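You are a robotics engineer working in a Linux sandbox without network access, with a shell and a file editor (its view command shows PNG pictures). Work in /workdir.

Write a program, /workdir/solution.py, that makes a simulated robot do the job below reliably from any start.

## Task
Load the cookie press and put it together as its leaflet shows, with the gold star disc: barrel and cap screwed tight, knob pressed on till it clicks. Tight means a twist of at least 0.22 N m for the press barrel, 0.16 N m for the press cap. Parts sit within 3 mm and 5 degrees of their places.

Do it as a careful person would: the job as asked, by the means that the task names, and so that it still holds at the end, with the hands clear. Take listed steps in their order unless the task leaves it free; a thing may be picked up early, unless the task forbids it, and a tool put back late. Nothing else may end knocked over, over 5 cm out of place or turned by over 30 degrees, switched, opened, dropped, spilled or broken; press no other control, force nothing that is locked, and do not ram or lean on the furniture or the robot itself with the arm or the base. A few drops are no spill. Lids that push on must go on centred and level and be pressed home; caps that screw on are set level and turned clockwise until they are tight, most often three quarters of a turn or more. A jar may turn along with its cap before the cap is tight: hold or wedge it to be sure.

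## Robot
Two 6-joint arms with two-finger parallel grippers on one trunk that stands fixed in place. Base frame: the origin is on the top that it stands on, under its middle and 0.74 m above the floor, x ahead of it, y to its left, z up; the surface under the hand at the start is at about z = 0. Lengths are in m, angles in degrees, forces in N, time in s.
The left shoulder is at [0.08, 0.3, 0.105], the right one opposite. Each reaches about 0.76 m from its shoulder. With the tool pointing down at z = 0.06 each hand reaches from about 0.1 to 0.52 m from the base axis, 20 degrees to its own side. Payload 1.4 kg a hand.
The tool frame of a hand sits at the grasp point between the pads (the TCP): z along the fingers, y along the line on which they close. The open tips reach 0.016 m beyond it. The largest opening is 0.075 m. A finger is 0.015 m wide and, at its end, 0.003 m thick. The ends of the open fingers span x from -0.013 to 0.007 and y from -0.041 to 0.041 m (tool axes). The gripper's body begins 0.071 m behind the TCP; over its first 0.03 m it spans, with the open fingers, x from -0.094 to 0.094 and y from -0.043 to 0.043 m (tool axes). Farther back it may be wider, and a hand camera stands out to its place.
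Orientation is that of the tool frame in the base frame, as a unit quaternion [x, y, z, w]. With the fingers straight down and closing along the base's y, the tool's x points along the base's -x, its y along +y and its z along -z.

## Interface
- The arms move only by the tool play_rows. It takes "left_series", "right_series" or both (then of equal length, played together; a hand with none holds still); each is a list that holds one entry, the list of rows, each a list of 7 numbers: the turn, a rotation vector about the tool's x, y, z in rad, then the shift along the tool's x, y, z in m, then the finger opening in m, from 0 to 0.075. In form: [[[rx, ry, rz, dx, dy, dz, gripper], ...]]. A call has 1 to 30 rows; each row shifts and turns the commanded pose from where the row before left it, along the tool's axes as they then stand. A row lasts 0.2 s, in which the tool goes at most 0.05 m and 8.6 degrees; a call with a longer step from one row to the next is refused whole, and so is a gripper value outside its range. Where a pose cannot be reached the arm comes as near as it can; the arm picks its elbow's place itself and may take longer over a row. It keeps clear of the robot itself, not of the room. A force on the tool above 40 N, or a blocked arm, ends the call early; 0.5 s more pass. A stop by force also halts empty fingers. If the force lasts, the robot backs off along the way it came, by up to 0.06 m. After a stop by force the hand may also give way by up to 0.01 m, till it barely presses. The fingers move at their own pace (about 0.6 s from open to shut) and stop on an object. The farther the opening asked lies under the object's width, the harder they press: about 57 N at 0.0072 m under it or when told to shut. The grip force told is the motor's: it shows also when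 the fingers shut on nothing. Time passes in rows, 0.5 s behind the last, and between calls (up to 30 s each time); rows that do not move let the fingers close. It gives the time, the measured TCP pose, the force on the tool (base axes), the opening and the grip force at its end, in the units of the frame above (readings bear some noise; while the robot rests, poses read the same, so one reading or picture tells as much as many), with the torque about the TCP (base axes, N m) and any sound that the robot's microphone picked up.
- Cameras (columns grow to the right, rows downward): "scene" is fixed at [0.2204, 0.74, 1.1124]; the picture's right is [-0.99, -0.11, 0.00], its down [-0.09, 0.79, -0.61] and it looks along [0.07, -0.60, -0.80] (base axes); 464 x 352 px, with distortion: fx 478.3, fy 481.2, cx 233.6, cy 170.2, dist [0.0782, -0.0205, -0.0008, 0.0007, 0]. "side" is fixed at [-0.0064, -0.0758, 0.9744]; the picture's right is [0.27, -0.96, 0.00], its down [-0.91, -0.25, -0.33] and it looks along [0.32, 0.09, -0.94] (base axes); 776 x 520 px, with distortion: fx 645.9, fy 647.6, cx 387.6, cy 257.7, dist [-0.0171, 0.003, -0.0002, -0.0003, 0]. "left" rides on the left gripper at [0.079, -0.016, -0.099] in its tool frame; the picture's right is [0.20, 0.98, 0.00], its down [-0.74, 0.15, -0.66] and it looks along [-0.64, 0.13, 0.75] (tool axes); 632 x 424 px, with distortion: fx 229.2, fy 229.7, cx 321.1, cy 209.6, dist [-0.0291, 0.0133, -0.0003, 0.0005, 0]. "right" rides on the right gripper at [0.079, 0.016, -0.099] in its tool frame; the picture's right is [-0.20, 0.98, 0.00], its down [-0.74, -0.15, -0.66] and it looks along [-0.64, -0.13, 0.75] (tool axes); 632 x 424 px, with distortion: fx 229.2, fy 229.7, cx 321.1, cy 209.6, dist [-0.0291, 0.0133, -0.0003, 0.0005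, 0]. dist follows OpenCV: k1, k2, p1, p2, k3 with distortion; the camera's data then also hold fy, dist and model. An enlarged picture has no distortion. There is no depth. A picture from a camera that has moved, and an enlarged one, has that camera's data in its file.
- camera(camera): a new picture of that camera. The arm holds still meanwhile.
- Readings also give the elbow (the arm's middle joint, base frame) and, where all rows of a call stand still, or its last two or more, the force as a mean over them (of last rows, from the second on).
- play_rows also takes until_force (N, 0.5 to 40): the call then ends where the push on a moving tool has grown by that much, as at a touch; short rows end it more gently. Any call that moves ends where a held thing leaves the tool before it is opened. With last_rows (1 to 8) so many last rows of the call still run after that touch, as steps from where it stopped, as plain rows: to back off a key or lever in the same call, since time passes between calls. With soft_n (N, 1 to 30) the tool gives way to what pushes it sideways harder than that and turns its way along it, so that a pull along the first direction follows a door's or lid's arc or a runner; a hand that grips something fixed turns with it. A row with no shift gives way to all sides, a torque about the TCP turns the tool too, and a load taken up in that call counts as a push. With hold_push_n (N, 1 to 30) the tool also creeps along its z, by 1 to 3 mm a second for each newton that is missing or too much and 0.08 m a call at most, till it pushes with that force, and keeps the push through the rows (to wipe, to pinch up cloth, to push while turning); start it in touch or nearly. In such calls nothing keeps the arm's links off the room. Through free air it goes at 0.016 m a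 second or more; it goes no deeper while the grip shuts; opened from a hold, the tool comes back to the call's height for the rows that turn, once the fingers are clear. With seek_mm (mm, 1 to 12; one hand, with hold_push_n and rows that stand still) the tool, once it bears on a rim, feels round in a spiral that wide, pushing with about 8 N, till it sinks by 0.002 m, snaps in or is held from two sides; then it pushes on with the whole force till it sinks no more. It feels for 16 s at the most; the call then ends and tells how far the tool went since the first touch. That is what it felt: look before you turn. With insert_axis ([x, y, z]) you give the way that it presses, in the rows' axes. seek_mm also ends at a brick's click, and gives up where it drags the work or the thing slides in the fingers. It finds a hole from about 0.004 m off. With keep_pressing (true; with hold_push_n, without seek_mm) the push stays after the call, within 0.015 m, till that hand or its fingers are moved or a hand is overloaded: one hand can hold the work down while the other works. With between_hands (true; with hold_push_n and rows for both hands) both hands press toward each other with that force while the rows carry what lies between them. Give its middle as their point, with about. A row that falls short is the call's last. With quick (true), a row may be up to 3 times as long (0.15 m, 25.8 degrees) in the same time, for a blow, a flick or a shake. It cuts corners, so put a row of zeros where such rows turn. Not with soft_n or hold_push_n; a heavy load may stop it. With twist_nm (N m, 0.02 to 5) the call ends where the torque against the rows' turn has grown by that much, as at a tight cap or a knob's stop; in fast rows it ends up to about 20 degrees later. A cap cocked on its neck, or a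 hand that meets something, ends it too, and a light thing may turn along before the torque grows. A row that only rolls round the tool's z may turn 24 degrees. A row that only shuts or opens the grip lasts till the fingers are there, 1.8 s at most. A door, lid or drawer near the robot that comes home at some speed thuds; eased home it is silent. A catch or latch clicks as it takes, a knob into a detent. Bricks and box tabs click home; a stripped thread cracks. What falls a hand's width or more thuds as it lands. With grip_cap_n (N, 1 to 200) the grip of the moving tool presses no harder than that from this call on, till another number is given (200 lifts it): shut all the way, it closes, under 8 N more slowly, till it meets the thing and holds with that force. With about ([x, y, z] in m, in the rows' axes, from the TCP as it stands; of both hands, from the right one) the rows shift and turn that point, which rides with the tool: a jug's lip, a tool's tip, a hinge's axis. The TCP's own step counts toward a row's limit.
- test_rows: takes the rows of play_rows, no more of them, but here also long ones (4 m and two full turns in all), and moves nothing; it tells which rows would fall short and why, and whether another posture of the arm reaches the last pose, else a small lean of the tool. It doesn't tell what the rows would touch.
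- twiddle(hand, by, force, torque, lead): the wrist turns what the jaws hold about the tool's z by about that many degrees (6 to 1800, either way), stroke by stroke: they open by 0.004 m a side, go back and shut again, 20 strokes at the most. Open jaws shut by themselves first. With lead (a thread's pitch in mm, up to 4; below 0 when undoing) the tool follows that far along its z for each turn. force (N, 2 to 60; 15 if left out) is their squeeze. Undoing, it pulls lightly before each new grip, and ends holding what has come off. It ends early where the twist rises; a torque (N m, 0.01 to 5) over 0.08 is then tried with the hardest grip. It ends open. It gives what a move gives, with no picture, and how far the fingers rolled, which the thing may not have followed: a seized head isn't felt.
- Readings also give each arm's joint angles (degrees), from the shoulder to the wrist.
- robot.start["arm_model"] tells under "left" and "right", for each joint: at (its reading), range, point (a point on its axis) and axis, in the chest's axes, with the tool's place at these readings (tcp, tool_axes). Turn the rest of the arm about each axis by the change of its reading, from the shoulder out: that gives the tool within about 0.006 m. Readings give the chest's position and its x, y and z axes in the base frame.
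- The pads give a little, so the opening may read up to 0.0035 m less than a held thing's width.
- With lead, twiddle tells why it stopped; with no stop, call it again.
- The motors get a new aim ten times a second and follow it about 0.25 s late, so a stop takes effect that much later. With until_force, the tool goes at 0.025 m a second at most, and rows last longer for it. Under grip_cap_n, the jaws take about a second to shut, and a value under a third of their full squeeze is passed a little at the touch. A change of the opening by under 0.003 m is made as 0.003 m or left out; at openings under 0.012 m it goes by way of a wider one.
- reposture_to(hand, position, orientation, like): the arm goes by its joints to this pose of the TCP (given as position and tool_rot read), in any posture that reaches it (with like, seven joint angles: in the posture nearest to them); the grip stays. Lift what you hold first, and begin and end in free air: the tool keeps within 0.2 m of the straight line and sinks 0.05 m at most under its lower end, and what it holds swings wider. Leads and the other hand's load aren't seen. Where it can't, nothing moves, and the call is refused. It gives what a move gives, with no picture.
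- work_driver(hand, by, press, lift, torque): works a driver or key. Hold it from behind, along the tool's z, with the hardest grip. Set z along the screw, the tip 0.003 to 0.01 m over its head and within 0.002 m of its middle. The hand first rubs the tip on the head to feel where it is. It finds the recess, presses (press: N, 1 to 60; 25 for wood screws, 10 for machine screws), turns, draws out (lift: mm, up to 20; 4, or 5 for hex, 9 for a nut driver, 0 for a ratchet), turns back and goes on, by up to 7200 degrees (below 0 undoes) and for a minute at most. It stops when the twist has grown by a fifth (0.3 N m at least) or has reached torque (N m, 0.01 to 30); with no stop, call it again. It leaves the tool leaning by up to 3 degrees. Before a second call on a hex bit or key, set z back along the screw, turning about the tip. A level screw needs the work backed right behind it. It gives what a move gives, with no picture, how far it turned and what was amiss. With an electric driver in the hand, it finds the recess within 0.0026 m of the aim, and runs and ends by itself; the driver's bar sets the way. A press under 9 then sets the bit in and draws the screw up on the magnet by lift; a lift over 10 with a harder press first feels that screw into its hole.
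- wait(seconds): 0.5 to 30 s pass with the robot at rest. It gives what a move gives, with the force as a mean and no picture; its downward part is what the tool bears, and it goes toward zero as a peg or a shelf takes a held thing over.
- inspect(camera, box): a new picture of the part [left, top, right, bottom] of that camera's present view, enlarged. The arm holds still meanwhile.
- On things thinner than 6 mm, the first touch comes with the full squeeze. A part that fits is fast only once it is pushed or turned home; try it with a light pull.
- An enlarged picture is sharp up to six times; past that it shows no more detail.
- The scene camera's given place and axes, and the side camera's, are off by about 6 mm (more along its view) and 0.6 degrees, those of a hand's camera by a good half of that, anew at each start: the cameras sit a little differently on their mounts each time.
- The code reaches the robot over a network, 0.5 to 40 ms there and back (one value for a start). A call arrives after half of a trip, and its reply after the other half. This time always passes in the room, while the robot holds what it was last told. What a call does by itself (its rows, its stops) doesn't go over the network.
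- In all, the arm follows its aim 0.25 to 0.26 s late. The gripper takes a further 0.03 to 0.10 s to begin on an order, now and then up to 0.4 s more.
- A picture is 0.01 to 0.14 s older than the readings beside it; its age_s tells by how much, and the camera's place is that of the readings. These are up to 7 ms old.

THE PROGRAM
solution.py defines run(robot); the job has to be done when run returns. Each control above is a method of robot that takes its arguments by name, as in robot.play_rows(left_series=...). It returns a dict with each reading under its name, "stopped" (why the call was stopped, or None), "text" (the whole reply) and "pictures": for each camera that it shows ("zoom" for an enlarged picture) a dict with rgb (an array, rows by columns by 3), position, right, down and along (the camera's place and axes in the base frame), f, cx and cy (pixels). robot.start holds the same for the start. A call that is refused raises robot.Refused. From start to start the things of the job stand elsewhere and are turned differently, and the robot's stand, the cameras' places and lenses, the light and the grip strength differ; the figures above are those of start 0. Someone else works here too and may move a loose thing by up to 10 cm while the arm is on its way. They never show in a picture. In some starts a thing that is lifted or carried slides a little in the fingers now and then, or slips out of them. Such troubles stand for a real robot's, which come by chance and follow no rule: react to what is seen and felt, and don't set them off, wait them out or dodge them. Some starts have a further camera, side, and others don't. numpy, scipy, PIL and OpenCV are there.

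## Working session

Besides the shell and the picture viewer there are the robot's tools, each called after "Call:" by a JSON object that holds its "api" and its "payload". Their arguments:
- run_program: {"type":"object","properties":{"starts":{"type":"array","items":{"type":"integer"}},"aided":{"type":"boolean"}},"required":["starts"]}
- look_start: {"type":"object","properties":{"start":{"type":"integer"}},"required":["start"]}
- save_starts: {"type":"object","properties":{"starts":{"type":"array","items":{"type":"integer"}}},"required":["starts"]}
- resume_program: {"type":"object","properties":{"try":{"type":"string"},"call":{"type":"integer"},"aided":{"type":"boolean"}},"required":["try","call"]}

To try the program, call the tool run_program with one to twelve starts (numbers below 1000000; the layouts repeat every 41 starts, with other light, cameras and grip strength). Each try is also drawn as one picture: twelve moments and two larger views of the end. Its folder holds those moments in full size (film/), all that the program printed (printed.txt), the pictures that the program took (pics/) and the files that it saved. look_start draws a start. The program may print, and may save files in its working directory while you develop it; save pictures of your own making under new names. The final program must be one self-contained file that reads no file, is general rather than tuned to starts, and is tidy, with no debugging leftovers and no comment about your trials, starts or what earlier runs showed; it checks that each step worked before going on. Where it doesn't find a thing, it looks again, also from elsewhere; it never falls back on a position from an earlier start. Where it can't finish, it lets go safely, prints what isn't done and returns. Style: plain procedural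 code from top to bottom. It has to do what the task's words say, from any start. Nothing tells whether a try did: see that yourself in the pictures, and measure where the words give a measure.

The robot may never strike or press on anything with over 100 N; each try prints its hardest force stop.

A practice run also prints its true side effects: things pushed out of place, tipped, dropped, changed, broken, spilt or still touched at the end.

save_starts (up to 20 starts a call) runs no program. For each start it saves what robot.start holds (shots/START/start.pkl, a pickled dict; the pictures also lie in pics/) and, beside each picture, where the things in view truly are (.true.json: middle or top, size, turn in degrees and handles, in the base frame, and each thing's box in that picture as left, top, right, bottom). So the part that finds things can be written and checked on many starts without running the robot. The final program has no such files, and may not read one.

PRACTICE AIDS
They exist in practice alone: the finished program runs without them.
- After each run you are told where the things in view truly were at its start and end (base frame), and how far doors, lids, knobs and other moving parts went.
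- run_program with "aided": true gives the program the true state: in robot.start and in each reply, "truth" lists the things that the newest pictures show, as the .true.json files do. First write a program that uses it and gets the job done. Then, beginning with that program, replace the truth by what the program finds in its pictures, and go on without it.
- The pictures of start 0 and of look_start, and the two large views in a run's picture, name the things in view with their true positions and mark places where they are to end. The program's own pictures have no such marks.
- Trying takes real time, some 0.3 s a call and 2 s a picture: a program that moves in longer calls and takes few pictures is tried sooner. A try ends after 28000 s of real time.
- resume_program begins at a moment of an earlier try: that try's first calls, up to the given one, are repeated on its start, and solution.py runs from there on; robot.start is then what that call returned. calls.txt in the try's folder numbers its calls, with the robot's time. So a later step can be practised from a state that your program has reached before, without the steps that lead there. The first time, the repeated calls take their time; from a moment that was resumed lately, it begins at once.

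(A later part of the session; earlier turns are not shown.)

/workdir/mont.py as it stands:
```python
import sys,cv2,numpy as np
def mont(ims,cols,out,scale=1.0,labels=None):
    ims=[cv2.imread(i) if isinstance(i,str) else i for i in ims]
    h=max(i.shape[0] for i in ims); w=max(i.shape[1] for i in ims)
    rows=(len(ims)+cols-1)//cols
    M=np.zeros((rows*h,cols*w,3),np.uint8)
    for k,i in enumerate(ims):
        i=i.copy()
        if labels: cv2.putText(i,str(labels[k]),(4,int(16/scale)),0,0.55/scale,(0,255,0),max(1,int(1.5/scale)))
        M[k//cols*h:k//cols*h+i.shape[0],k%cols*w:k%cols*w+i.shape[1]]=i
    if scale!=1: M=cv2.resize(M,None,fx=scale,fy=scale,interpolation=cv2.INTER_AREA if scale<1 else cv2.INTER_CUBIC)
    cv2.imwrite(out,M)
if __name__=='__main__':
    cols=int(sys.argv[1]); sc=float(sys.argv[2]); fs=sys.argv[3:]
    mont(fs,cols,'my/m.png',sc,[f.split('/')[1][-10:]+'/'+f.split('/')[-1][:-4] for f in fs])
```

View /workdir/my/m.png

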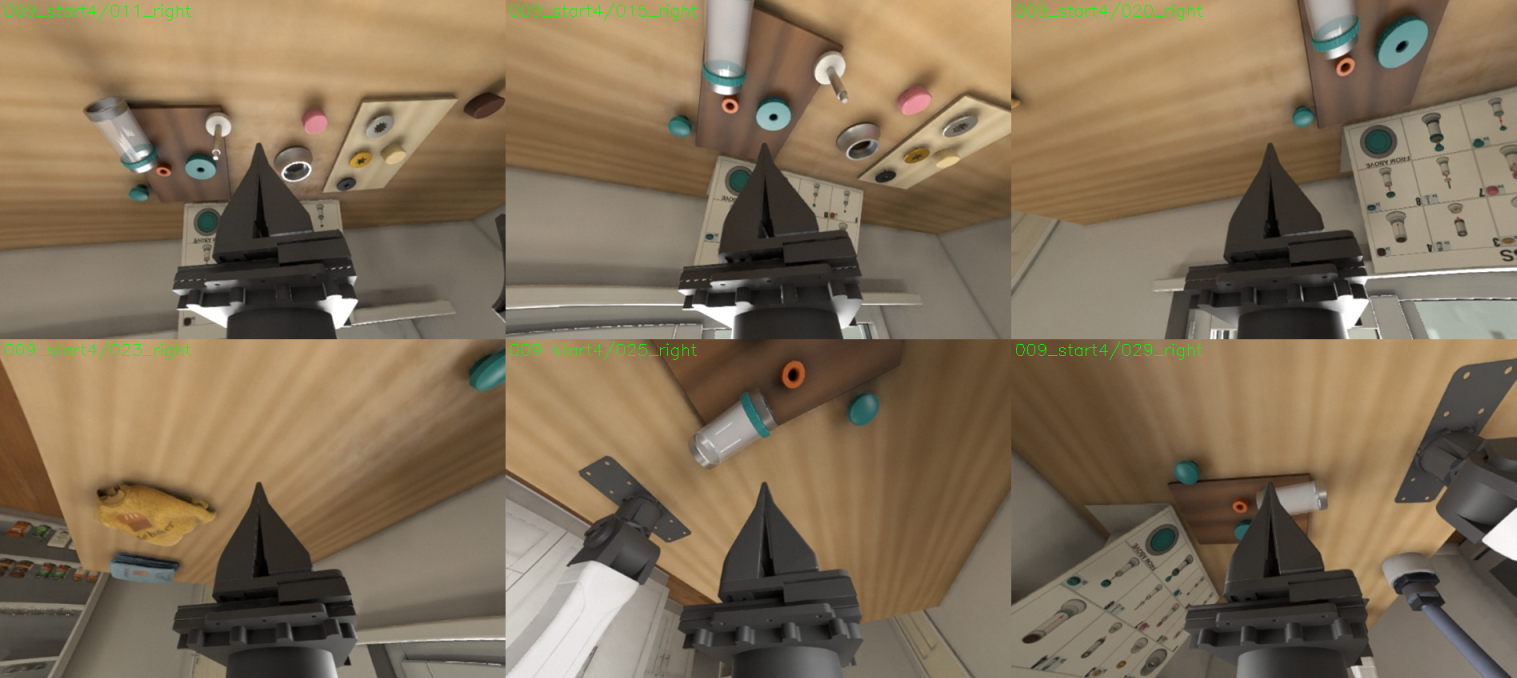

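```bash
cd /workdir && ls -la && cat lib0.py
```

```text
total 212
drwxr-xr-x  7 agent agent  4096 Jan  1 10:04 .
drwxr-xr-x 22 root  root   4096 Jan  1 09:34 ..
-rw-r--r--  1 agent agent   722 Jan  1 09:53 a3.py
-rw-r--r--  1 agent agent   974 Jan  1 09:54 a4.py
-rw-r--r--  1 agent agent  1198 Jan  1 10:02 cal1.py
-rw-r--r--  1 agent agent  1369 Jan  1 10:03 cal2.py
-rw-r--r--  1 agent agent  1400 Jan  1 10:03 cal3.py
-rw-r--r--  1 agent agent  2168 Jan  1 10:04 cal4.py
-rw-r--r--  1 agent agent  2296 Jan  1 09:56 cover.py
-rw-r--r--  1 agent agent  1345 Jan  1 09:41 e1.py
-rw-r--r--  1 agent agent   801 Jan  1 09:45 e2.py
-rw-r--r--  1 agent agent  1118 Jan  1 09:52 e3.py
-rw-r--r--  1 agent agent   555 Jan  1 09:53 e4.py
-rw-r--r--  1 agent agent  1882 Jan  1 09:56 e5.py
-rw-r--r--  1 agent agent  2917 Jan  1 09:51 emap.py
-rw-r--r--  1 agent agent  3910 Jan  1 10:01 fing.py
-rw-r--r--  1 agent agent   801 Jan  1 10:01 fing2.py
-rw-r--r--  1 agent agent  6515 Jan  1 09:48 fit0.py
-rw-r--r--  1 agent agent  4144 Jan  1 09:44 lib0.py
-rw-r--r--  1 agent agent   841 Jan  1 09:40 mont.py
drwxr-xr-x  2 agent agent  4096 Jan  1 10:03 my
drwxr-xr-x  2 agent agent  4096 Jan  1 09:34 pics
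drwxr-xr-x 11 agent agent  4096 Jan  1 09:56 runs
-rw-r--r--  1 agent agent  1763 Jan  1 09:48 shape1.py
-rw-r--r--  1 agent agent  2636 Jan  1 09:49 shape2.py
drwxr-xr-x 33 agent agent  4096 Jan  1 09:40 shots
-rw-r--r--  1 agent agent  6026 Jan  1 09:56 solution.py
drwxr-xr-x  3 agent agent  4096 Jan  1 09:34 start0
-rw-r--r--  1 agent agent  1011 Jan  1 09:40 tab.py
-rw-r--r--  1 agent agent 80305 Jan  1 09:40 truth.pkl
import numpy as np, pickle, os
from scipy.spatial.transform import Rotation as Rot
np.set_printoptions(precision=4, suppress=True, linewidth=200)
LOG=[]
def rec(tag,r):
    d={k:v for k,v in r.items() if k!='pictures'}
    d['pictures']={a:{c:e for c,e in b.items() if c!='rgb'} for a,b in r.get('pictures',{}).items()}
    d['tag']=tag
    LOG.append(d); return r
def dump():
    pickle.dump(LOG,open('log.pkl','wb'))
def pose(r,h):
    return np.array(r[h+'_position']), Rot.from_quat(r[h+'_tool_rot']).as_matrix()
DOWN=np.diag([-1.,1,-1])
def Rz(d): return Rot.from_euler('z',d,degrees=True).as_matrix()
def Ry(d): return Rot.from_euler('y',d,degrees=True).as_matrix()
def Rx(d): return Rot.from_euler('x',d,degrees=True).as_matrix()
def rows_to(p0,R0,p1,R1,g,step=0.03,ang=8.0,n=None):
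    rv=Rot.from_matrix(R0.T@R1).as_rotvec()
    if n is None: n=int(max(1,np.ceil(np.linalg.norm(p1-p0)/step),np.ceil(np.degrees(np.linalg.norm(rv))/ang)))
    rows=[];R=R0
    for i in range(n):
        rows.append([*map(float,rv/n),*map(float,R.T@(p1-p0)/n),float(g)])
        R=R@Rot.from_rotvec(rv/n).as_matrix()
    return rows
BASE={'left':np.array([0.06,0.3,0.105]),'right':np.array([0.06,-0.3,0.105])}
UP,FORE,BEND,WR,TOOL=0.264,0.2523,13.76,0.074,np.array([0.044,0,0.1663])
LO=np.array([-148,-88,2,-88,-88,-118.]);HI=np.array([148,118,175,88,88,118.])
def fk(h,q):
    a=np.radians([q[1],q[1]+q[2]-BEND,q[1]+q[2]+q[3]]); L=np.array([UP,FORE,WR])
    R=Rz(q[0])@Ry(q[1]+q[2]+q[3]-180)@Rx(q[4])@DOWN@Rz(q[5])
    return BASE[h]+Rz(q[0])@[0.02+L@np.sin(a),0,L@np.cos(a)]+R@TOOL,R
def ik(h,p,R):
    w=p-R@TOOL-BASE[h]; yaw=np.degrees(np.arctan2(w[1],w[0])); z=Rz(-yaw)@R[:,2]
    side=np.degrees(np.arcsin(np.clip(z[1],-1,1))); phi=np.arctan2(-z[0],-z[2])
    M=(Rz(yaw)@Ry(np.degrees(phi))@Rx(side)@DOWN).T@R; roll=np.degrees(np.arctan2(M[1,0],M[0,0]))
    r=np.hypot(w[0],w[1])-0.02+WR*np.sin(phi); zz=w[2]+WR*np.cos(phi)
    c=(r*r+zz*zz-UP**2-FORE**2)/(2*UP*FORE)
    if abs(c)>1: return None
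    e=np.arccos(c); a2=np.degrees(np.arctan2(r,zz)-np.arctan2(FORE*np.sin(e),UP+FORE*c)); a3=np.degrees(e)+BEND
    return np.array([yaw,a2,a3,np.degrees(phi)+180-a2-a3,side,roll])
def margin(q): return -99 if q is None else min((q-LO).min(),(HI-q).min())
def qread(r,h):
    j=r[h+'_joint angles']; s=1 if h=='right' else -1
    return np.array([s*j[0],j[1],j[3],j[4],-s*(j[5]-90),s*j[6]])
class S: pass
def init(robot):
    S.robot=robot; S.r=robot.start; S.g={'left':0.075,'right':0.075}; S.truth={}; S.n=0
    upd(robot.start)
def upd(r,tag=''):
    if 'left_position' in r: S.r=r
    for t in r.get('truth',[]): S.truth[t['name']]=t
    rec(tag,r); return r
def play(h,rows,**kw):
    for i in range(0,len(rows),30):
        r=upd(S.robot.play_rows(**{h+'_series':[rows[i:i+30]]},**kw),'play')
        if r['stopped']: print('STOP',r['stopped']); break
    return r
def jmove(h,p,R,fix=2):
    p0,R0=pose(S.r,h); q0=ik(h,p0,R0); q1=ik(h,p,R)
    assert margin(q1)>0,(q1,p)
    n=1
    while 1:
        P=[fk(h,q0+(q1-q0)*i/n) for i in range(n+1)]
        rows=[rows_to(*P[i],*P[i+1],S.g[h],n=1)[0] for i in range(n)]
        a=np.array(rows)
        if np.linalg.norm(a[:,:3],axis=1).max()<0.14 and np.linalg.norm(a[:,3:6],axis=1).max()<0.035: break
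        n+=1
    play(h,rows)
    for i in range(fix): lmove(h,p,R)
def lmove(h,p,R,step=0.02,**kw):
    return play(h,rows_to(*pose(S.r,h),p,R,S.g[h],step=step),**kw)
def grip(h,g,**kw):
    S.g[h]=g; return play(h,[[0,0,0,0,0,0,g]],**kw)
def cam(h): return upd(S.robot.camera(camera=h),'cam')['pictures'][h]
CAMP={'left':np.array([0.079,-0.016,-0.099]),'right':np.array([0.079,0.016,-0.099])}
def proj(c,X):
    d=np.atleast_2d(X)-c['position']; z=d@c['along']
    return np.c_[c['cx']+c['f']*(d@c['right'])/z,c['cy']+c['f']*(d@c['down'])/z]
def zoom(h,c,X,rad):
    u=proj(c,X)[0]; w=c['f']*rad/((X-c['position'])@c['along']); H,W=c['rgb'].shape[:2]
    box=[int(max(0,u[0]-w)),int(max(0,u[1]-w)),int(min(W,u[0]+w)),int(min(H,u[1]+w))]
    return upd(S.robot.inspect(camera=h,box=box),'zoom')['pictures']['zoom']
def radial(h,X): return np.degrees(np.arctan2(X[1]-BASE[h][1],X[0]-BASE[h][0]))
```

```bash
cd /workdir && cat fit0.py && cat fing.py && cat cal4.py
```

```text
import numpy as np, cv2, json, pickle, glob
from scipy.spatial.transform import Rotation as Rot
def unit(v): return v/np.linalg.norm(v,axis=-1,keepdims=True)
PROF={
'dough':[(0,0),(18,0),(19.5,1.5),(19.5,22.5),(18,24),(0,24)],
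'disc':[(0,0),(23,0),(23,4),(0,4)],
'collar':[(7.2,0),(12.4,0),(13,0.6),(13,13.4),(12.4,14),(7.2,14),(5.7,12.5),(5.7,1.5)],
'cap':[(24,0),(28,0),(28,15.2),(27.2,16),(7.2,16),(5.7,14.5),(5.7,12),(24,12)],
'knob':[(4.3,0),(10,0),(10,12),(19,17),(19,25),(15,27.8),(8,29.5),(0,30),(0,12),(3.2,12),(3.2,1.1)],
'plunger':[(0,0),(19,0),(20,1),(20,9),(19,10),(5,10),(5,72),(4,73),(3,73),(3,82),(2.3,83),(0,83)],
'foot':[(36,0),(40,0),(40,2),(41,2),(41,5),(28.5,20),(28.5,34),(25.5,34),(24,32.5),(24,20),(17.5,20),(17.5,18)],
'barrel':[(21,0),(23,0),(23,10),(26.5,10),(26.5,19),(23,19),(23,93),(23.4,93),(23.4,105),(21,105)],
}
def solid(prof):
    m=np.zeros((480,200),np.uint8)
    cv2.fillPoly(m,[np.round((np.array(prof)+[0,2])*4*16).astype(np.int32)],1,shift=4)
    m2=cv2.erode(np.c_[m[:,3:0:-1],m],np.ones((3,3),np.uint8))[:,3:]
    return m2>0
def hidden(sol,c,a,P,eye):
    d=unit(eye-P); t=np.r_[np.arange(0.7,10,0.7),np.arange(10,110,1.5)]
    Q=(P-c)*1000; z=(Q@a)[:,None]+(d@a)[:,None]*t
    r2=(Q*Q).sum(1)[:,None]+2*(Q*d).sum(1)[:,None]*t+t*t-z*z
    i=np.clip((z+2)*4+.5,0,479).astype(int); j=np.clip(np.sqrt(np.maximum(r2,0))*4+.5,0,199).astype(int)
    return sol[i,j].any(1)
def basis(c,a,eye):
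    e=eye-c; u=unit(e-(e@a)*a+1e-9); return u,np.cross(a,u),(e@u)*1000,(e@a)*1000
def outline(prof,c,a,eye,step=1.5,skip=()):
    """samples: vertex i, vertex j, share s, angle"""
    prof=np.array(prof,float); u,v,d,h=basis(c,a,eye); S=[]
    for i,(r,z) in enumerate(prof):
        j=(i+1)%len(prof); r1,z1=prof[j]
        if r>0 and i not in skip:
            n=max(12,int(2*np.pi*r/step)); S+=[(i,i,0,t) for t in (np.arange(n)+.5)*2*np.pi/n]
        nr,nz=z1-z,r-r1
        if nr>0.5 and r>0:
            k=(nr*r-nz*(h-z))/(nr*d)
            if abs(k)<1:
                n=max(1,int(np.hypot(nr,nz)/step))
                S+=[(i,j,s,sg*np.arccos(k)) for s in (np.arange(n)+.5)/n for sg in (1,-1)]
    return np.array(S)
def points(prof,S,c,a,u):
    prof=np.array(prof,float); i=S[:,0].astype(int); j=S[:,1].astype(int); v=np.cross(a,u)
    rz=prof[i]+(prof[j]-prof[i])*S[:,2:3]; e=np.outer(np.cos(S[:,3]),u)+np.outer(np.sin(S[:,3]),v)
    P=c+(rz[:,:1]*e+rz[:,1:]*a)/1000
    dd=prof[j]-prof[i]
    T=np.where((i==j)[:,None],np.cross(a,e),dd[:,:1]*e+dd[:,1:]*a)
    return P,unit(T)
def project(c,X):
    d=np.atleast_2d(X)-c['position']; z=d@c['along']; x=d@c['right']/z; y=d@c['down']/z
    if 'dist' in c:
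        k1,k2,p1,p2,k3=c['dist']; r=x*x+y*y; s=1+k1*r+k2*r*r+k3*r**3
        x,y=x*s+2*p1*x*y+p2*(r+2*x*x),y*s+p1*(r+2*y*y)+2*p2*x*y
    return np.c_[c['cx']+c['f']*x,c['cy']+c.get('fy',c['f'])*y]
def load(f):
    c=json.load(open(f[:-4]+'.json'))
    for k in ('position','right','down','along'): c[k]=np.array(c[k])
    c['rgb']=cv2.imread(f)[:,:,::-1].copy(); return c
def prep(c,s):
    key=('g',round(s,1))
    if key not in c: c[key]=cv2.GaussianBlur(np.sqrt(c['rgb'].astype(np.float32)+8),(0,0),s)
    return c[key]
def search(c,P,T,rng,s):
    U=project(c,P); t=unit(project(c,P+T*1e-4)-U); n=np.c_[-t[:,1],t[:,0]]
    st=max(0.5,s/2); o=np.arange(-int(rng/st)-1,int(rng/st)+2)*st; g=prep(c,s); pr=0
    for k in (-1.5*s,0,1.5*s):
        X=(U+t*k)[:,None,:]+o[None,:,None]*n[:,None,:]
        pr=pr+cv2.remap(g,X[...,0].astype(np.float32),X[...,1].astype(np.float32),cv2.INTER_LINEAR,borderMode=cv2.BORDER_REPLICATE)/3
    m=np.linalg.norm(pr[:,2:]-pr[:,:-2],axis=2)/(2*st)*s*2.5
    H,W=g.shape[:2]; ok=(U[:,0]>2)&(U[:,1]>2)&(U[:,0]<W-3)&(U[:,1]<H-3)
    return U,n,o[1:-1],m,ok
def match(c,P,T,sig,s):
    U,n,o,m,ok=search(c,P,T,2.5*sig+1,s)
    pk=(m[:,1:-1]>m[:,:-2])&(m[:,1:-1]>=m[:,2:])
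    q=m[:,1:-1]; w=pk*(q*q/(q*q+0.5**2))*np.exp(-.5*(o[1:-1]/sig)**2)
    k=w.argmax(1); r=np.arange(len(k)); a,b,cc=m[r,k],m[r,k+1],m[r,k+2]
    off=o[k+1]+(o[1]-o[0])*np.clip(.5*(a-cc)/np.minimum(a-2*b+cc,-1e-6),-.5,.5)
    return U,n,off,w[r,k]*ok,ok
def fit(cam,prof,c,a,sigs=(30,20,12,8,5,3,2,1.2),skip=(),sol=None):
    sol=solid(prof) if sol is None else sol; eye=cam['position']; zc=np.mean(np.array(prof)[:,1])/1000
    for sig in sigs:
        S=outline(prof,c,a,eye,skip=skip); u=basis(c,a,eye)[0]; P,T=points(prof,S,c,a,u); S=S[~hidden(sol,c,a,P,eye)]
        for it in range(4):
            u=unit(u-(u@a)*a); v=np.cross(a,u); P,T=points(prof,S,c,a,u)
            U,n,off,w,ok=match(cam,P,T,sig,max(0.9,sig/4)); m=c+a*zc
            D=[np.broadcast_to(e,P.shape)*1e-3 for e in np.eye(3)]+[np.cross(e,P-m)*np.pi/180 for e in (u,v)]
            J=np.array([((project(cam,P+d*.1)-U)*n).sum(1)*10 for d in D]).T
            x=np.linalg.solve(J.T@(J*w[:,None])+np.eye(5)*sig**2*.3,J.T@(w*off))
            a=Rot.from_rotvec(np.radians(x[3]*u+x[4]*v)).apply(a); c=m+x[:3]*1e-3-a*zc
    return c,a,w.sum()/max(1,ok.sum()),(S,unit(u-(u@a)*a),U+n*off[:,None],n,w)
def draw(cam,prof,c,a,im=None,col=(0,255,0),skip=()):
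    im=cam['rgb'][:,:,::-1].copy() if im is None else im; eye=cam['position']
    S=outline(prof,c,a,eye,1.5,skip); P,T=points(prof,S,c,a,basis(c,a,eye)[0]); P=P[~hidden(solid(prof),c,a,P,eye)]
    for p in project(cam,P):
        if np.abs(p).max()<5000: cv2.circle(im,(int(p[0]*16),int(p[1]*16)),14,col,-1,cv2.LINE_AA,4)
    return im
def globalfit(cam,prof,c,a,skip=(),R=70):
    eye=cam['position']; sol=solid(prof)
    S=outline(prof,c,a,eye,skip=skip); P,T=points(prof,S,c,a,basis(c,a,eye)[0]); k=~hidden(sol,c,a,P,eye); P,T=P[k],T[k]
    U=project(cam,P); t=unit(project(cam,P+T*1e-4)-U); n=np.c_[-t[:,1],t[:,0]]
    g=prep(cam,4); gx=cv2.Sobel(g,-1,1,0)/8*10; gy=cv2.Sobel(g,-1,0,1)/8*10; H,W=g.shape[:2]; res=[]
    for dx in range(-R,R+1,6):
        for dy in range(-R,R+1,6):
            x=np.clip(U[:,0]+dx,0,W-1).astype(int); y=np.clip(U[:,1]+dy,0,H-1).astype(int)
            m=np.linalg.norm(gx[y,x]*n[:,:1]+gy[y,x]*n[:,1:],axis=1); res.append(((m/(m+.7)).mean(),dx,dy))
    res.sort(reverse=True); z=(c-eye)@cam['along']; best=None; rs=np.random.RandomState(0)
    for _,dx,dy in res[:8]:
        f=fit(cam,prof,c+(dx*cam['right']+dy*cam['down'])*z/cam['f'],unit(a+rs.randn(3)*.04),(12,8,5,3,2,1.2),skip,sol)
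        if best is None or f[2]>best[2]: best=f
    for k in range(12):
        f=fit(cam,prof,best[0]+rs.randn(3)*.0006,unit(best[1]+rs.randn(3)*.03),(4,2,1.2),skip,sol)
        if f[2]>best[2]: best=f
    return best
from fit0 import *
from mont import mont
from scipy.optimize import least_squares
np.set_printoptions(precision=2,suppress=True,linewidth=200)
CAMP={'left':np.array([0.079,-0.016,-0.099]),'right':np.array([0.079,0.016,-0.099])}
def pose(r,h): return np.array(r[h+'_position']), Rot.from_quat(r[h+'_tool_rot']).as_matrix()
def totool(c,p,R):
    c=dict(c); c['position']=R.T@(c['position']-p)
    for k in ('right','down','along'): c[k]=R.T@c[k]
    return c
G=[]  # groups: (hand,[(cam,gap)])
for D in ['runs/007_start2/']+sorted(glob.glob('runs/009*/')):
    L=pickle.load(open(D+'log.pkl','rb')); Z=[l for l in L if 'zoom' in l['pictures']]; fs=sorted(glob.glob(D+'pics/*zoom.png')); d={}
    for l,f in zip(Z,fs):
        if l['tag']=='fing':
            h=l.get('hand') or ('left' if l['pose'][0][1]>0 else 'right'); d.setdefault(h,[]).append((totool(load(f),*l['pose']),l['g']))
    G+=list(d.items())
NZ=len(G)
for s in range(31):
    r=pickle.load(open(f'shots/{s}/start.pkl','rb'))
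    for h in ('left','right'): G.append((h,[(totool(r['pictures'][h],*pose(r,h)),r[h+'_finger_gap'])]))
CR={h:Rot.from_matrix([np.c_[c[0][0]['right'],c[0][0]['down'],c[0][0]['along']] for hh,c in G if hh==h]).mean().as_matrix() for h in CAMP}
for h in CAMP: print(h,np.mean([c[0][0]['position'] for hh,c in G if hh==h],0)*1000,np.degrees(Rot.from_matrix(CR[h]).as_rotvec()))
# polyline: outer front edge from base to tip, then back inner edge from tip to base
V0=np.array([(7.5,23,-59),(7.5,23,-48),(7.5,5.5,-8),(7,2.2,16),(7,0,16),(-6,0,16),(-25,0,-8),(-42,0,-31.)])
SEG=[(0,1),(1,2),(2,3),(5,7)]
def model(V,gap):
    P=[];T=[]
    for s in (1,-1):
        W=(V+[0,gap*500,0])*[1,s,1]/1000
        for i,j in SEG+[(3,4)]+([(4,5)] if gap>.06 else []):
            if i>=5 and gap<.015: continue
            n={0:5,1:16,2:12,3:2,4:4,5:16}[i]
            for t in (np.arange(n)+.5)/n: P.append(W[i]+(W[j]-W[i])*t); T.append(W[j]-W[i])
    return np.array(P),unit(np.array(T))
def mounted(c,h,x):
    R=Rot.from_rotvec(np.radians(x[3:])).as_matrix()@CR[h]
    c.setdefault('cache',{}); d=dict(c,position=CAMP[h]+x[:3]/1000,right=R[:,0],down=R[:,1],along=R[:,2]); return d
PR=np.array([2,2,2,.2,.2,.2])
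def fitm(h,cs,V,x,sigs):
    for sig in sigs:
        M=[]
        for c,g in cs:
            z=c['f']/229; P,T=model(V,g); prep(c,max(.9,sig*z/4)); U,n,off,w,ok=match(mounted(c,h,x),P,T,sig*z,max(.9,sig*z/4)); M.append((c,g,U+n*off[:,None],n,np.sqrt(w)))
        x=least_squares(lambda x:res(h,M,V,x,sig),x).x
    return x,M
def res(h,M,V,x,sig=1): return np.concatenate([((project(mounted(c,h,x),model(V,g)[0])-U)*n).sum(1)*w/max(sig,1)/2 for c,g,U,n,w in M]+[x/PR])
if __name__=='__main__':
    V=V0.copy(); X=[np.zeros(6) for g in G]; free=np.ones(V.shape,bool); free[[0,7],2]=False; free[6]=False
    for rep,sigs in enumerate([(8,6,4),(5,3,2),(4,2,1.2),(3,1.5,.8),(2,1,.6),(1,.6),(1,.6)]):
        R=[fitm(h,cs,V,x if rep>2 else x*0,sigs) for (h,cs),x in zip(G,X)]; X=[r[0] for r in R]
        A=np.eye(free.sum())*.02; b=-(V-V0)[free]*.02
        for (h,cs),(x,M) in zip(G,R):
            def f(y):
                W=V.copy(); W[free]+=y[6:]; return res(h,M,W,x+y[:6])
            y=np.zeros(6+free.sum()); r0=f(y); J=np.array([(f(e*.01)-r0)/.01 for e in np.eye(len(y))]).T; H=J.T@J; g=-J.T@r0
            K=H[6:,:6]@np.linalg.inv(H[:6,:6]); A+=H[6:,6:]-K@H[:6,6:]; b+=g[6:]-K@g[:6]
        V[free]+=np.linalg.solve(A,b)
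    X=np.array(X); print(V, V-X[NZ:,:3].mean(0)*[1,0,1]); print(X[:NZ],X[NZ:].mean(0),X[NZ:].std(0),sep='\n')
    pickle.dump((V,X[:NZ]),open('my/fing.pkl','wb')); ims=[]
    for (h,cs),x in list(zip(G,X))[2:4]:
        for c,g in cs:
            im=np.uint8(255*(c['rgb'][:,:,::-1]/255.)**.6).copy()
            for p in project(mounted(c,h,x),model(V,g)[0]): cv2.circle(im,(int(p[0]*16),int(p[1]*16)),18,(0,255,0),-1,cv2.LINE_AA,4)
            ims.append(im)
    mont(ims,3,'my/m.png',.85)
exec(open('/workdir/cal3.py').read().split("for s in ('1','4','13'):")[0].replace("exec(open('/workdir/cal2.py').read().split(\"for s in ('1'\")[0])",open('/workdir/cal2.py').read().split("for s in ('1'")[0]))
SETS=[]
for s in ('1','4','13'):
  O=pickle.load(open(f'my/cal_{s}.pkl','rb'))
  for h in ('right','left'):
    o=[d for d in O if d['h']==h and d['sc']>.62]
    for d in o: d['q']=ik(h,*d['pose']); d['tau']=levers(h,d['q'])
    SETS.append((s,h,o))
print('tau',np.mean([d['tau'] for s,h,o in SETS for d in o],0),np.std([d['tau'] for s,h,o in SETS for d in o],0))
KIND=['foot','disc','dough','cap','collar']
def res1(h,o,x,g):
    r=[]
    for d in o:
        k=[i for i,n in enumerate(KIND) if n in d['name']][0]
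        dq=x[:6]-d['tau']*np.r_[0,g[:4],0]+g[4:10]*(d['q']-[0,10,90,70,0,0])/100*[1,1,1,1,1,1]; p,R=fk2(h,d['q']+dq,x[6:16]+np.r_[0,g[10],0,0,0,0,g[11],g[12],0,g[13]])
        c=d['eye']+(d['c']-d['eye'])*(1+g[14+k]/100)
        r.append(np.r_[(p+R@c-d['X'])*1000,np.degrees(R@d['a'])[:2]*4])
    return np.array(r)
def solve(sx,sg):
    X=np.zeros((6,16)); g=np.zeros(19)
    for it in range(7):
        A=np.diag(1/sg**2); b=-g/sg**2; K=[]
        for (s,h,o),x in zip(SETS,X):
            f=lambda y:res1(h,o,x+y[:16],g+y[16:]).ravel(); r=f(np.zeros(35)); J=np.array([(f(e*.01)-r)/.01 for e in np.eye(35)]).T
            w=1/(1+(r/(20 if it<2 else 1.5))**2)/.6**2; H=J.T@(J*w[:,None]); v=-J.T@(w*r); H[:16,:16]+=np.diag(1/sx**2); v[:16]-=x/sx**2
            Hi=np.linalg.inv(H[:16,:16]); A+=H[16:,16:]-H[16:,:16]@Hi@H[:16,16:]; b+=v[16:]-H[16:,:16]@Hi@v[:16]; K.append((Hi@v[:16],Hi@H[:16,16:]))
        dg=np.linalg.solve(A,b); g+=dg; X+=np.array([a-m@dg for a,m in K])
    print('k',g[:4],'gain',g[4:10],'basepitch,toolpitch,x,z',g[10:14],'scale',g[14:])
    for (s,h,o),x in zip(SETS,X):
        r=res1(h,o,x,g); print(' ',s.ljust(2),h[0],np.median(abs(r),0)*1.48/[1,1,1,4,4],x[sx>1e-3].round(1))
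    return X,g
e=1e-4
solve(np.r_[[3]*6,e,e,[15]*3,[e]*5],np.r_[[1]*4,[e]*10,[2]*5])
solve(np.r_[[3]*6,e,e,[15]*3,.3,.3,1,1,1],np.r_[[1]*4,[e]*6,2,1,2,2,[2]*5])
X,g=solve(np.r_[[3]*6,1,1,[15]*3,.3,.3,1,1,1],np.r_[[1]*4,[2]*6,2,1,2,2,[2]*5])
```

```bash
cd /workdir && cat cal2.py cal3.py e5.py mont.py && ls runs/009_start1 | head && ls shots/0 shots/0/pics && cat shots/0/pics/*right.true.json | head -c 1500
```

```text
exec(open('/workdir/lib0.py').read())
from scipy.optimize import least_squares
np.set_printoptions(precision=2)
def levers(h,q):
    # rough gravity torque on each joint
    def U(q):
        p,R=fk(h,q); w=p-R@TOOL; a=np.radians([q[1],q[1]+q[2]-BEND]); e=UP*np.cos(a[0]); f=e+FORE*np.cos(a[1])
        return 9.8*(1.3*e*.5+1.0*(e+f)/2+.45*(f+w[2]-.105)/2+.8*(w[2]+R[2,2]*.06))
    return np.array([(U(q+d)-U(q-d))/np.radians(2) for d in np.eye(6)])
for s in ('1','4','13'):
  O=pickle.load(open(f'my/cal_{s}.pkl','rb'))
  for h in ('right','left'):
    o=[d for d in O if d['h']==h and d['sc']>.62]
    for d in o: d['q']=ik(h,*d['pose']); d['tau']=levers(h,d['q'])
    def res(x,full=False):
        r=[]
        for d in o:
            dq=x[:6]-d['tau']*np.r_[0,x[6:10],0]; p,R=fk(h,d['q']+dq); c=d['c']+x[10:13]/1000; a=Rot.from_rotvec(np.radians(x[13:16])).apply(d['a'])
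            r.append(np.r_[(p+R@c-d['X'])*1000,np.degrees(R@a)[:2]*4])
        return np.array(r) if full else np.r_[np.ravel(r),x/sig]
    for name,sig in (('none',np.ones(16)*1e-5),('off',np.r_[[2]*6,[1e-5]*10]),('off+k',np.r_[[2]*6,[1]*4,[1e-5]*6]),('all',np.r_[[2]*6,[1]*4,[2]*3,[.4]*3])):
        x=least_squares(res,np.zeros(16),loss='soft_l1',x_scale=sig).x; r=res(x,True)
        print(s,h,len(o),name.ljust(6),'rms',np.median(abs(r),0)*1.48/[1,1,1,4,4],x if name[-1] in 'lk' else '')
exec(open('/workdir/cal2.py').read().split("for s in ('1'")[0])
def rv(v): return Rot.from_rotvec(np.radians(v)).as_matrix()
def fk2(h,q,x):
    # x: 6 offsets, base rot(2), base pos(3), tool rot(2), tool pos(3)
    p,R=fk(h,q); B=rv([x[0],x[1],0]); p=p+R@x[7:10]/1000; R=R@rv([x[5],x[6],0])
    return BASE[h]+B@(p-BASE[h])+x[2:5]/1000,B@R
for s in ('1','4','13'):
  O=pickle.load(open(f'my/cal_{s}.pkl','rb'))
  for h in ('right','left'):
    o=[d for d in O if d['h']==h and d['sc']>.62]
    for d in o: d['q']=ik(h,*d['pose']); d['tau']=levers(h,d['q'])
    qm=np.mean([d['q'] for d in o],0)
    def res(x,full=False):
        r=[]
        for d in o:
            dq=x[:6]-d['tau']*np.r_[0,x[6:10],0]+x[20:26]*(d['q']-qm)/100; p,R=fk2(h,d['q']+dq,x[10:20])
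            r.append(np.r_[(p+R@d['c']-d['X'])*1000,np.degrees(R@d['a'])[:2]*4])
        return np.array(r) if full else np.r_[np.ravel(r),x/sig]
    e=1e-5
    for name,sig in (('base',np.r_[[3]*6,[e]*4,[2]*2,[5]*3,[e]*11]),('tool',np.r_[[3]*6,[e]*9,[3]*2,[10]*3,[e]*6]),('gain',np.r_[[3]*6,[e]*14,[3]*6]),('tool+k',np.r_[[3]*6,[.5]*4,[e]*5,[3]*2,[10]*3,[e]*6]),('all',np.r_[[3]*6,[.5]*4,[2]*2,[5]*3,[3]*2,[10]*3,[3]*6])):
        x=least_squares(res,np.zeros(26),loss='soft_l1',x_scale=sig,max_nfev=25).x; r=res(x,True)
        print(s,h,name.ljust(6),np.median(abs(r),0)*1.48/[1,1,1,4,4],x[sig>1e-3].round(1) if name[0] in'at' else '')
SURV=[(52,5,88,83,0,35),(25,0,90,82,0,-10),(-5,-2,88,83,0,0),(-45,-5,95,83,0,0),(0,-7,103,84,0,100),(0,-7,103,84,0,-100)]
def run(robot):
    init(robot); rs=np.random.RandomState(1)
    NAMES=['cookie press foot','gold star disc','black cross disc','silver sun disc','cream dough round','press cap','orange stop collar']
    for h in ('left','right'): jmove(h,*fk(h,np.array([0,-5,92,83,0,0.])),fix=0)
    for h in ('right','left'):
        m=np.array([1,1,1,1,1,1]) if h=='right' else np.array([-1,1,1,1,-1,-1])
        for g in (0.075,0.03,0.0):
            grip(h,g); upd(robot.inspect(camera=h,box=[160,130,480,344]),'fing'); LOG[-1].update(g=S.r[h+'_finger_gap'],pose=pose(S.r,h),hand=h)
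        Q=[np.array(q)*m*1. for q in SURV]
        tg=[n for n in NAMES if np.linalg.norm((S.truth[n]['centre']-BASE[h])[:2])<.46]
        while len(Q)<20:
            X=np.array(S.truth[tg[rs.randint(len(tg))]]['centre'])
            R=Rz(radial(h,X))@Ry(-rs.uniform(0,40))@Rx(rs.uniform(-25,25))@DOWN@Rz(rs.uniform(-100,100))
            p=X-R[:,2]*rs.uniform(.09,.2); q=ik(h,p,R)
            if margin(q)>3 and p[0]<.36 and p[2]>.125 and (p+R@CAMP[h])[2]>.16 and q[1]>-5: Q.append(q)
        for k,q in enumerate(Q):
            jmove(h,*fk(h,q),fix=0)
            c=cam(h); LOG[-1].update(pose=pose(S.r,h),hand=h,k=k); o=[]
            for n in NAMES:
                X=np.array(S.truth[n]['centre']); u=proj(c,X)[0]
                if (X-c['position'])@c['along']>0 and 50<u[0]<580 and 35<u[1]<270 and not(u[1]>130 and abs(u[0]-321)<45+(u[1]-150)*.6): o.append((np.linalg.norm(X-c['position']),n,X))
            o.sort(key=lambda t:t[0])
            for d,n,X in (o[:1]+o[2:3] if k<6 else o[:1]):
                zoom(h,c,X,S.truth[n]['size'][0]/2+.025); LOG[-1].update(pose=pose(S.r,h),hand=h,k=k,name=n,X=X)
        jmove(h,*fk(h,np.array([-20,-5,92,83,0,0.])*m),fix=0)
    dump()
import sys,cv2,numpy as np
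def mont(ims,cols,out,scale=1.0,labels=None):
    ims=[cv2.imread(i) if isinstance(i,str) else i for i in ims]
    h=max(i.shape[0] for i in ims); w=max(i.shape[1] for i in ims)
    rows=(len(ims)+cols-1)//cols
    M=np.zeros((rows*h,cols*w,3),np.uint8)
    for k,i in enumerate(ims):
        i=i.copy()
        if labels: cv2.putText(i,str(labels[k]),(4,int(16/scale)),0,0.55/scale,(0,255,0),max(1,int(1.5/scale)))
        M[k//cols*h:k//cols*h+i.shape[0],k%cols*w:k%cols*w+i.shape[1]]=i
    if scale!=1: M=cv2.resize(M,None,fx=scale,fy=scale,interpolation=cv2.INTER_AREA if scale<1 else cv2.INTER_CUBIC)
    cv2.imwrite(out,M)
if __name__=='__main__':
    cols=int(sys.argv[1]); sc=float(sys.argv[2]); fs=sys.argv[3:]
    mont(fs,cols,'my/m.png',sc,[f.split('/')[1][-10:]+'/'+f.split('/')[-1][:-4] for f in fs])
calls.txt
film
film.png
log.pkl
pics
printed.txt
solution.py
shots/0:
pics
start.pkl

shots/0/pics:
000_left.json
000_left.png
000_left.true.json
000_right.json
000_right.png
000_right.true.json
000_scene.json
000_scene.png
000_scene.true.json
000_side.json
000_side.png
000_side.true.json
{"time_s": 0.0, "things": [{"name": "cookie press foot", "centre": [0.348, -0.004, 0.017], "size": [0.082, 0.082, 0.034], "yaw": -41.0, "tilt": 0, "foot_top_z": [0.0, 0.034]}, {"name": "gold star disc", "centre": [0.355, 0.18, 0.02], "size": [0.046, 0.046, 0.004], "yaw": -90.0, "tilt": 0, "foot_top_z": [0.018, 0.022]}, {"name": "brown dough round", "centre": [0.489, 0.265, 0.019], "size": [0.039, 0.039, 0.024], "yaw": -69.0, "tilt": 28, "foot_top_z": [-0.004, 0.041]}, {"name": "cream dough round", "centre": [0.387, 0.241, 0.022], "size": [0.039, 0.039, 0.024], "yaw": -175.0, "tilt": 0, "foot_top_z": [0.01, 0.034]}, {"name": "pink dough round", "centre": [0.454, -0.054, 0.012], "size": [0.039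, 0.039, 0.024], "yaw": -29.0, "tilt": 0, "foot_top_z": [0.0, 0.024], "box": [564, 96, 647, 150]}, {"name": "press plunger", "centre": [0.492, -0.292, 0.042], "size": [0.04, 0.04, 0.083], "yaw": 124.0, "tilt": 0, "foot_top_z": [0.0, 0.083], "box": [329, 187, 363, 256]}, {"name": "orange stop collar", "centre": [0.313, -0.225, 0.017], "size": [0.026, 0.026, 0.014], "yaw": -96.0, "tilt": 0, "foot_top_z": [0.01, 0.024], "box": [380, -7, 415, 3]}, {"name": "press barrel", "centre": [0.426, -0.222, 0.036], "size": [0.054, 0.054, 0.105], "yaw": 176.0, "tilt": 92, "foot_top_z": [0.007, 0.064], "box": [384, 75, 457, 205]}, {"name": "press cap", "centre": [0.341, -0.157, 0.018], "size": [0.057, 0.057, 0.016], "yaw": 19.0, "tilt": 0, "foot_top_z": [0.01, 0.026], "box": [457, -10, 567, 52]}, {"name":
```

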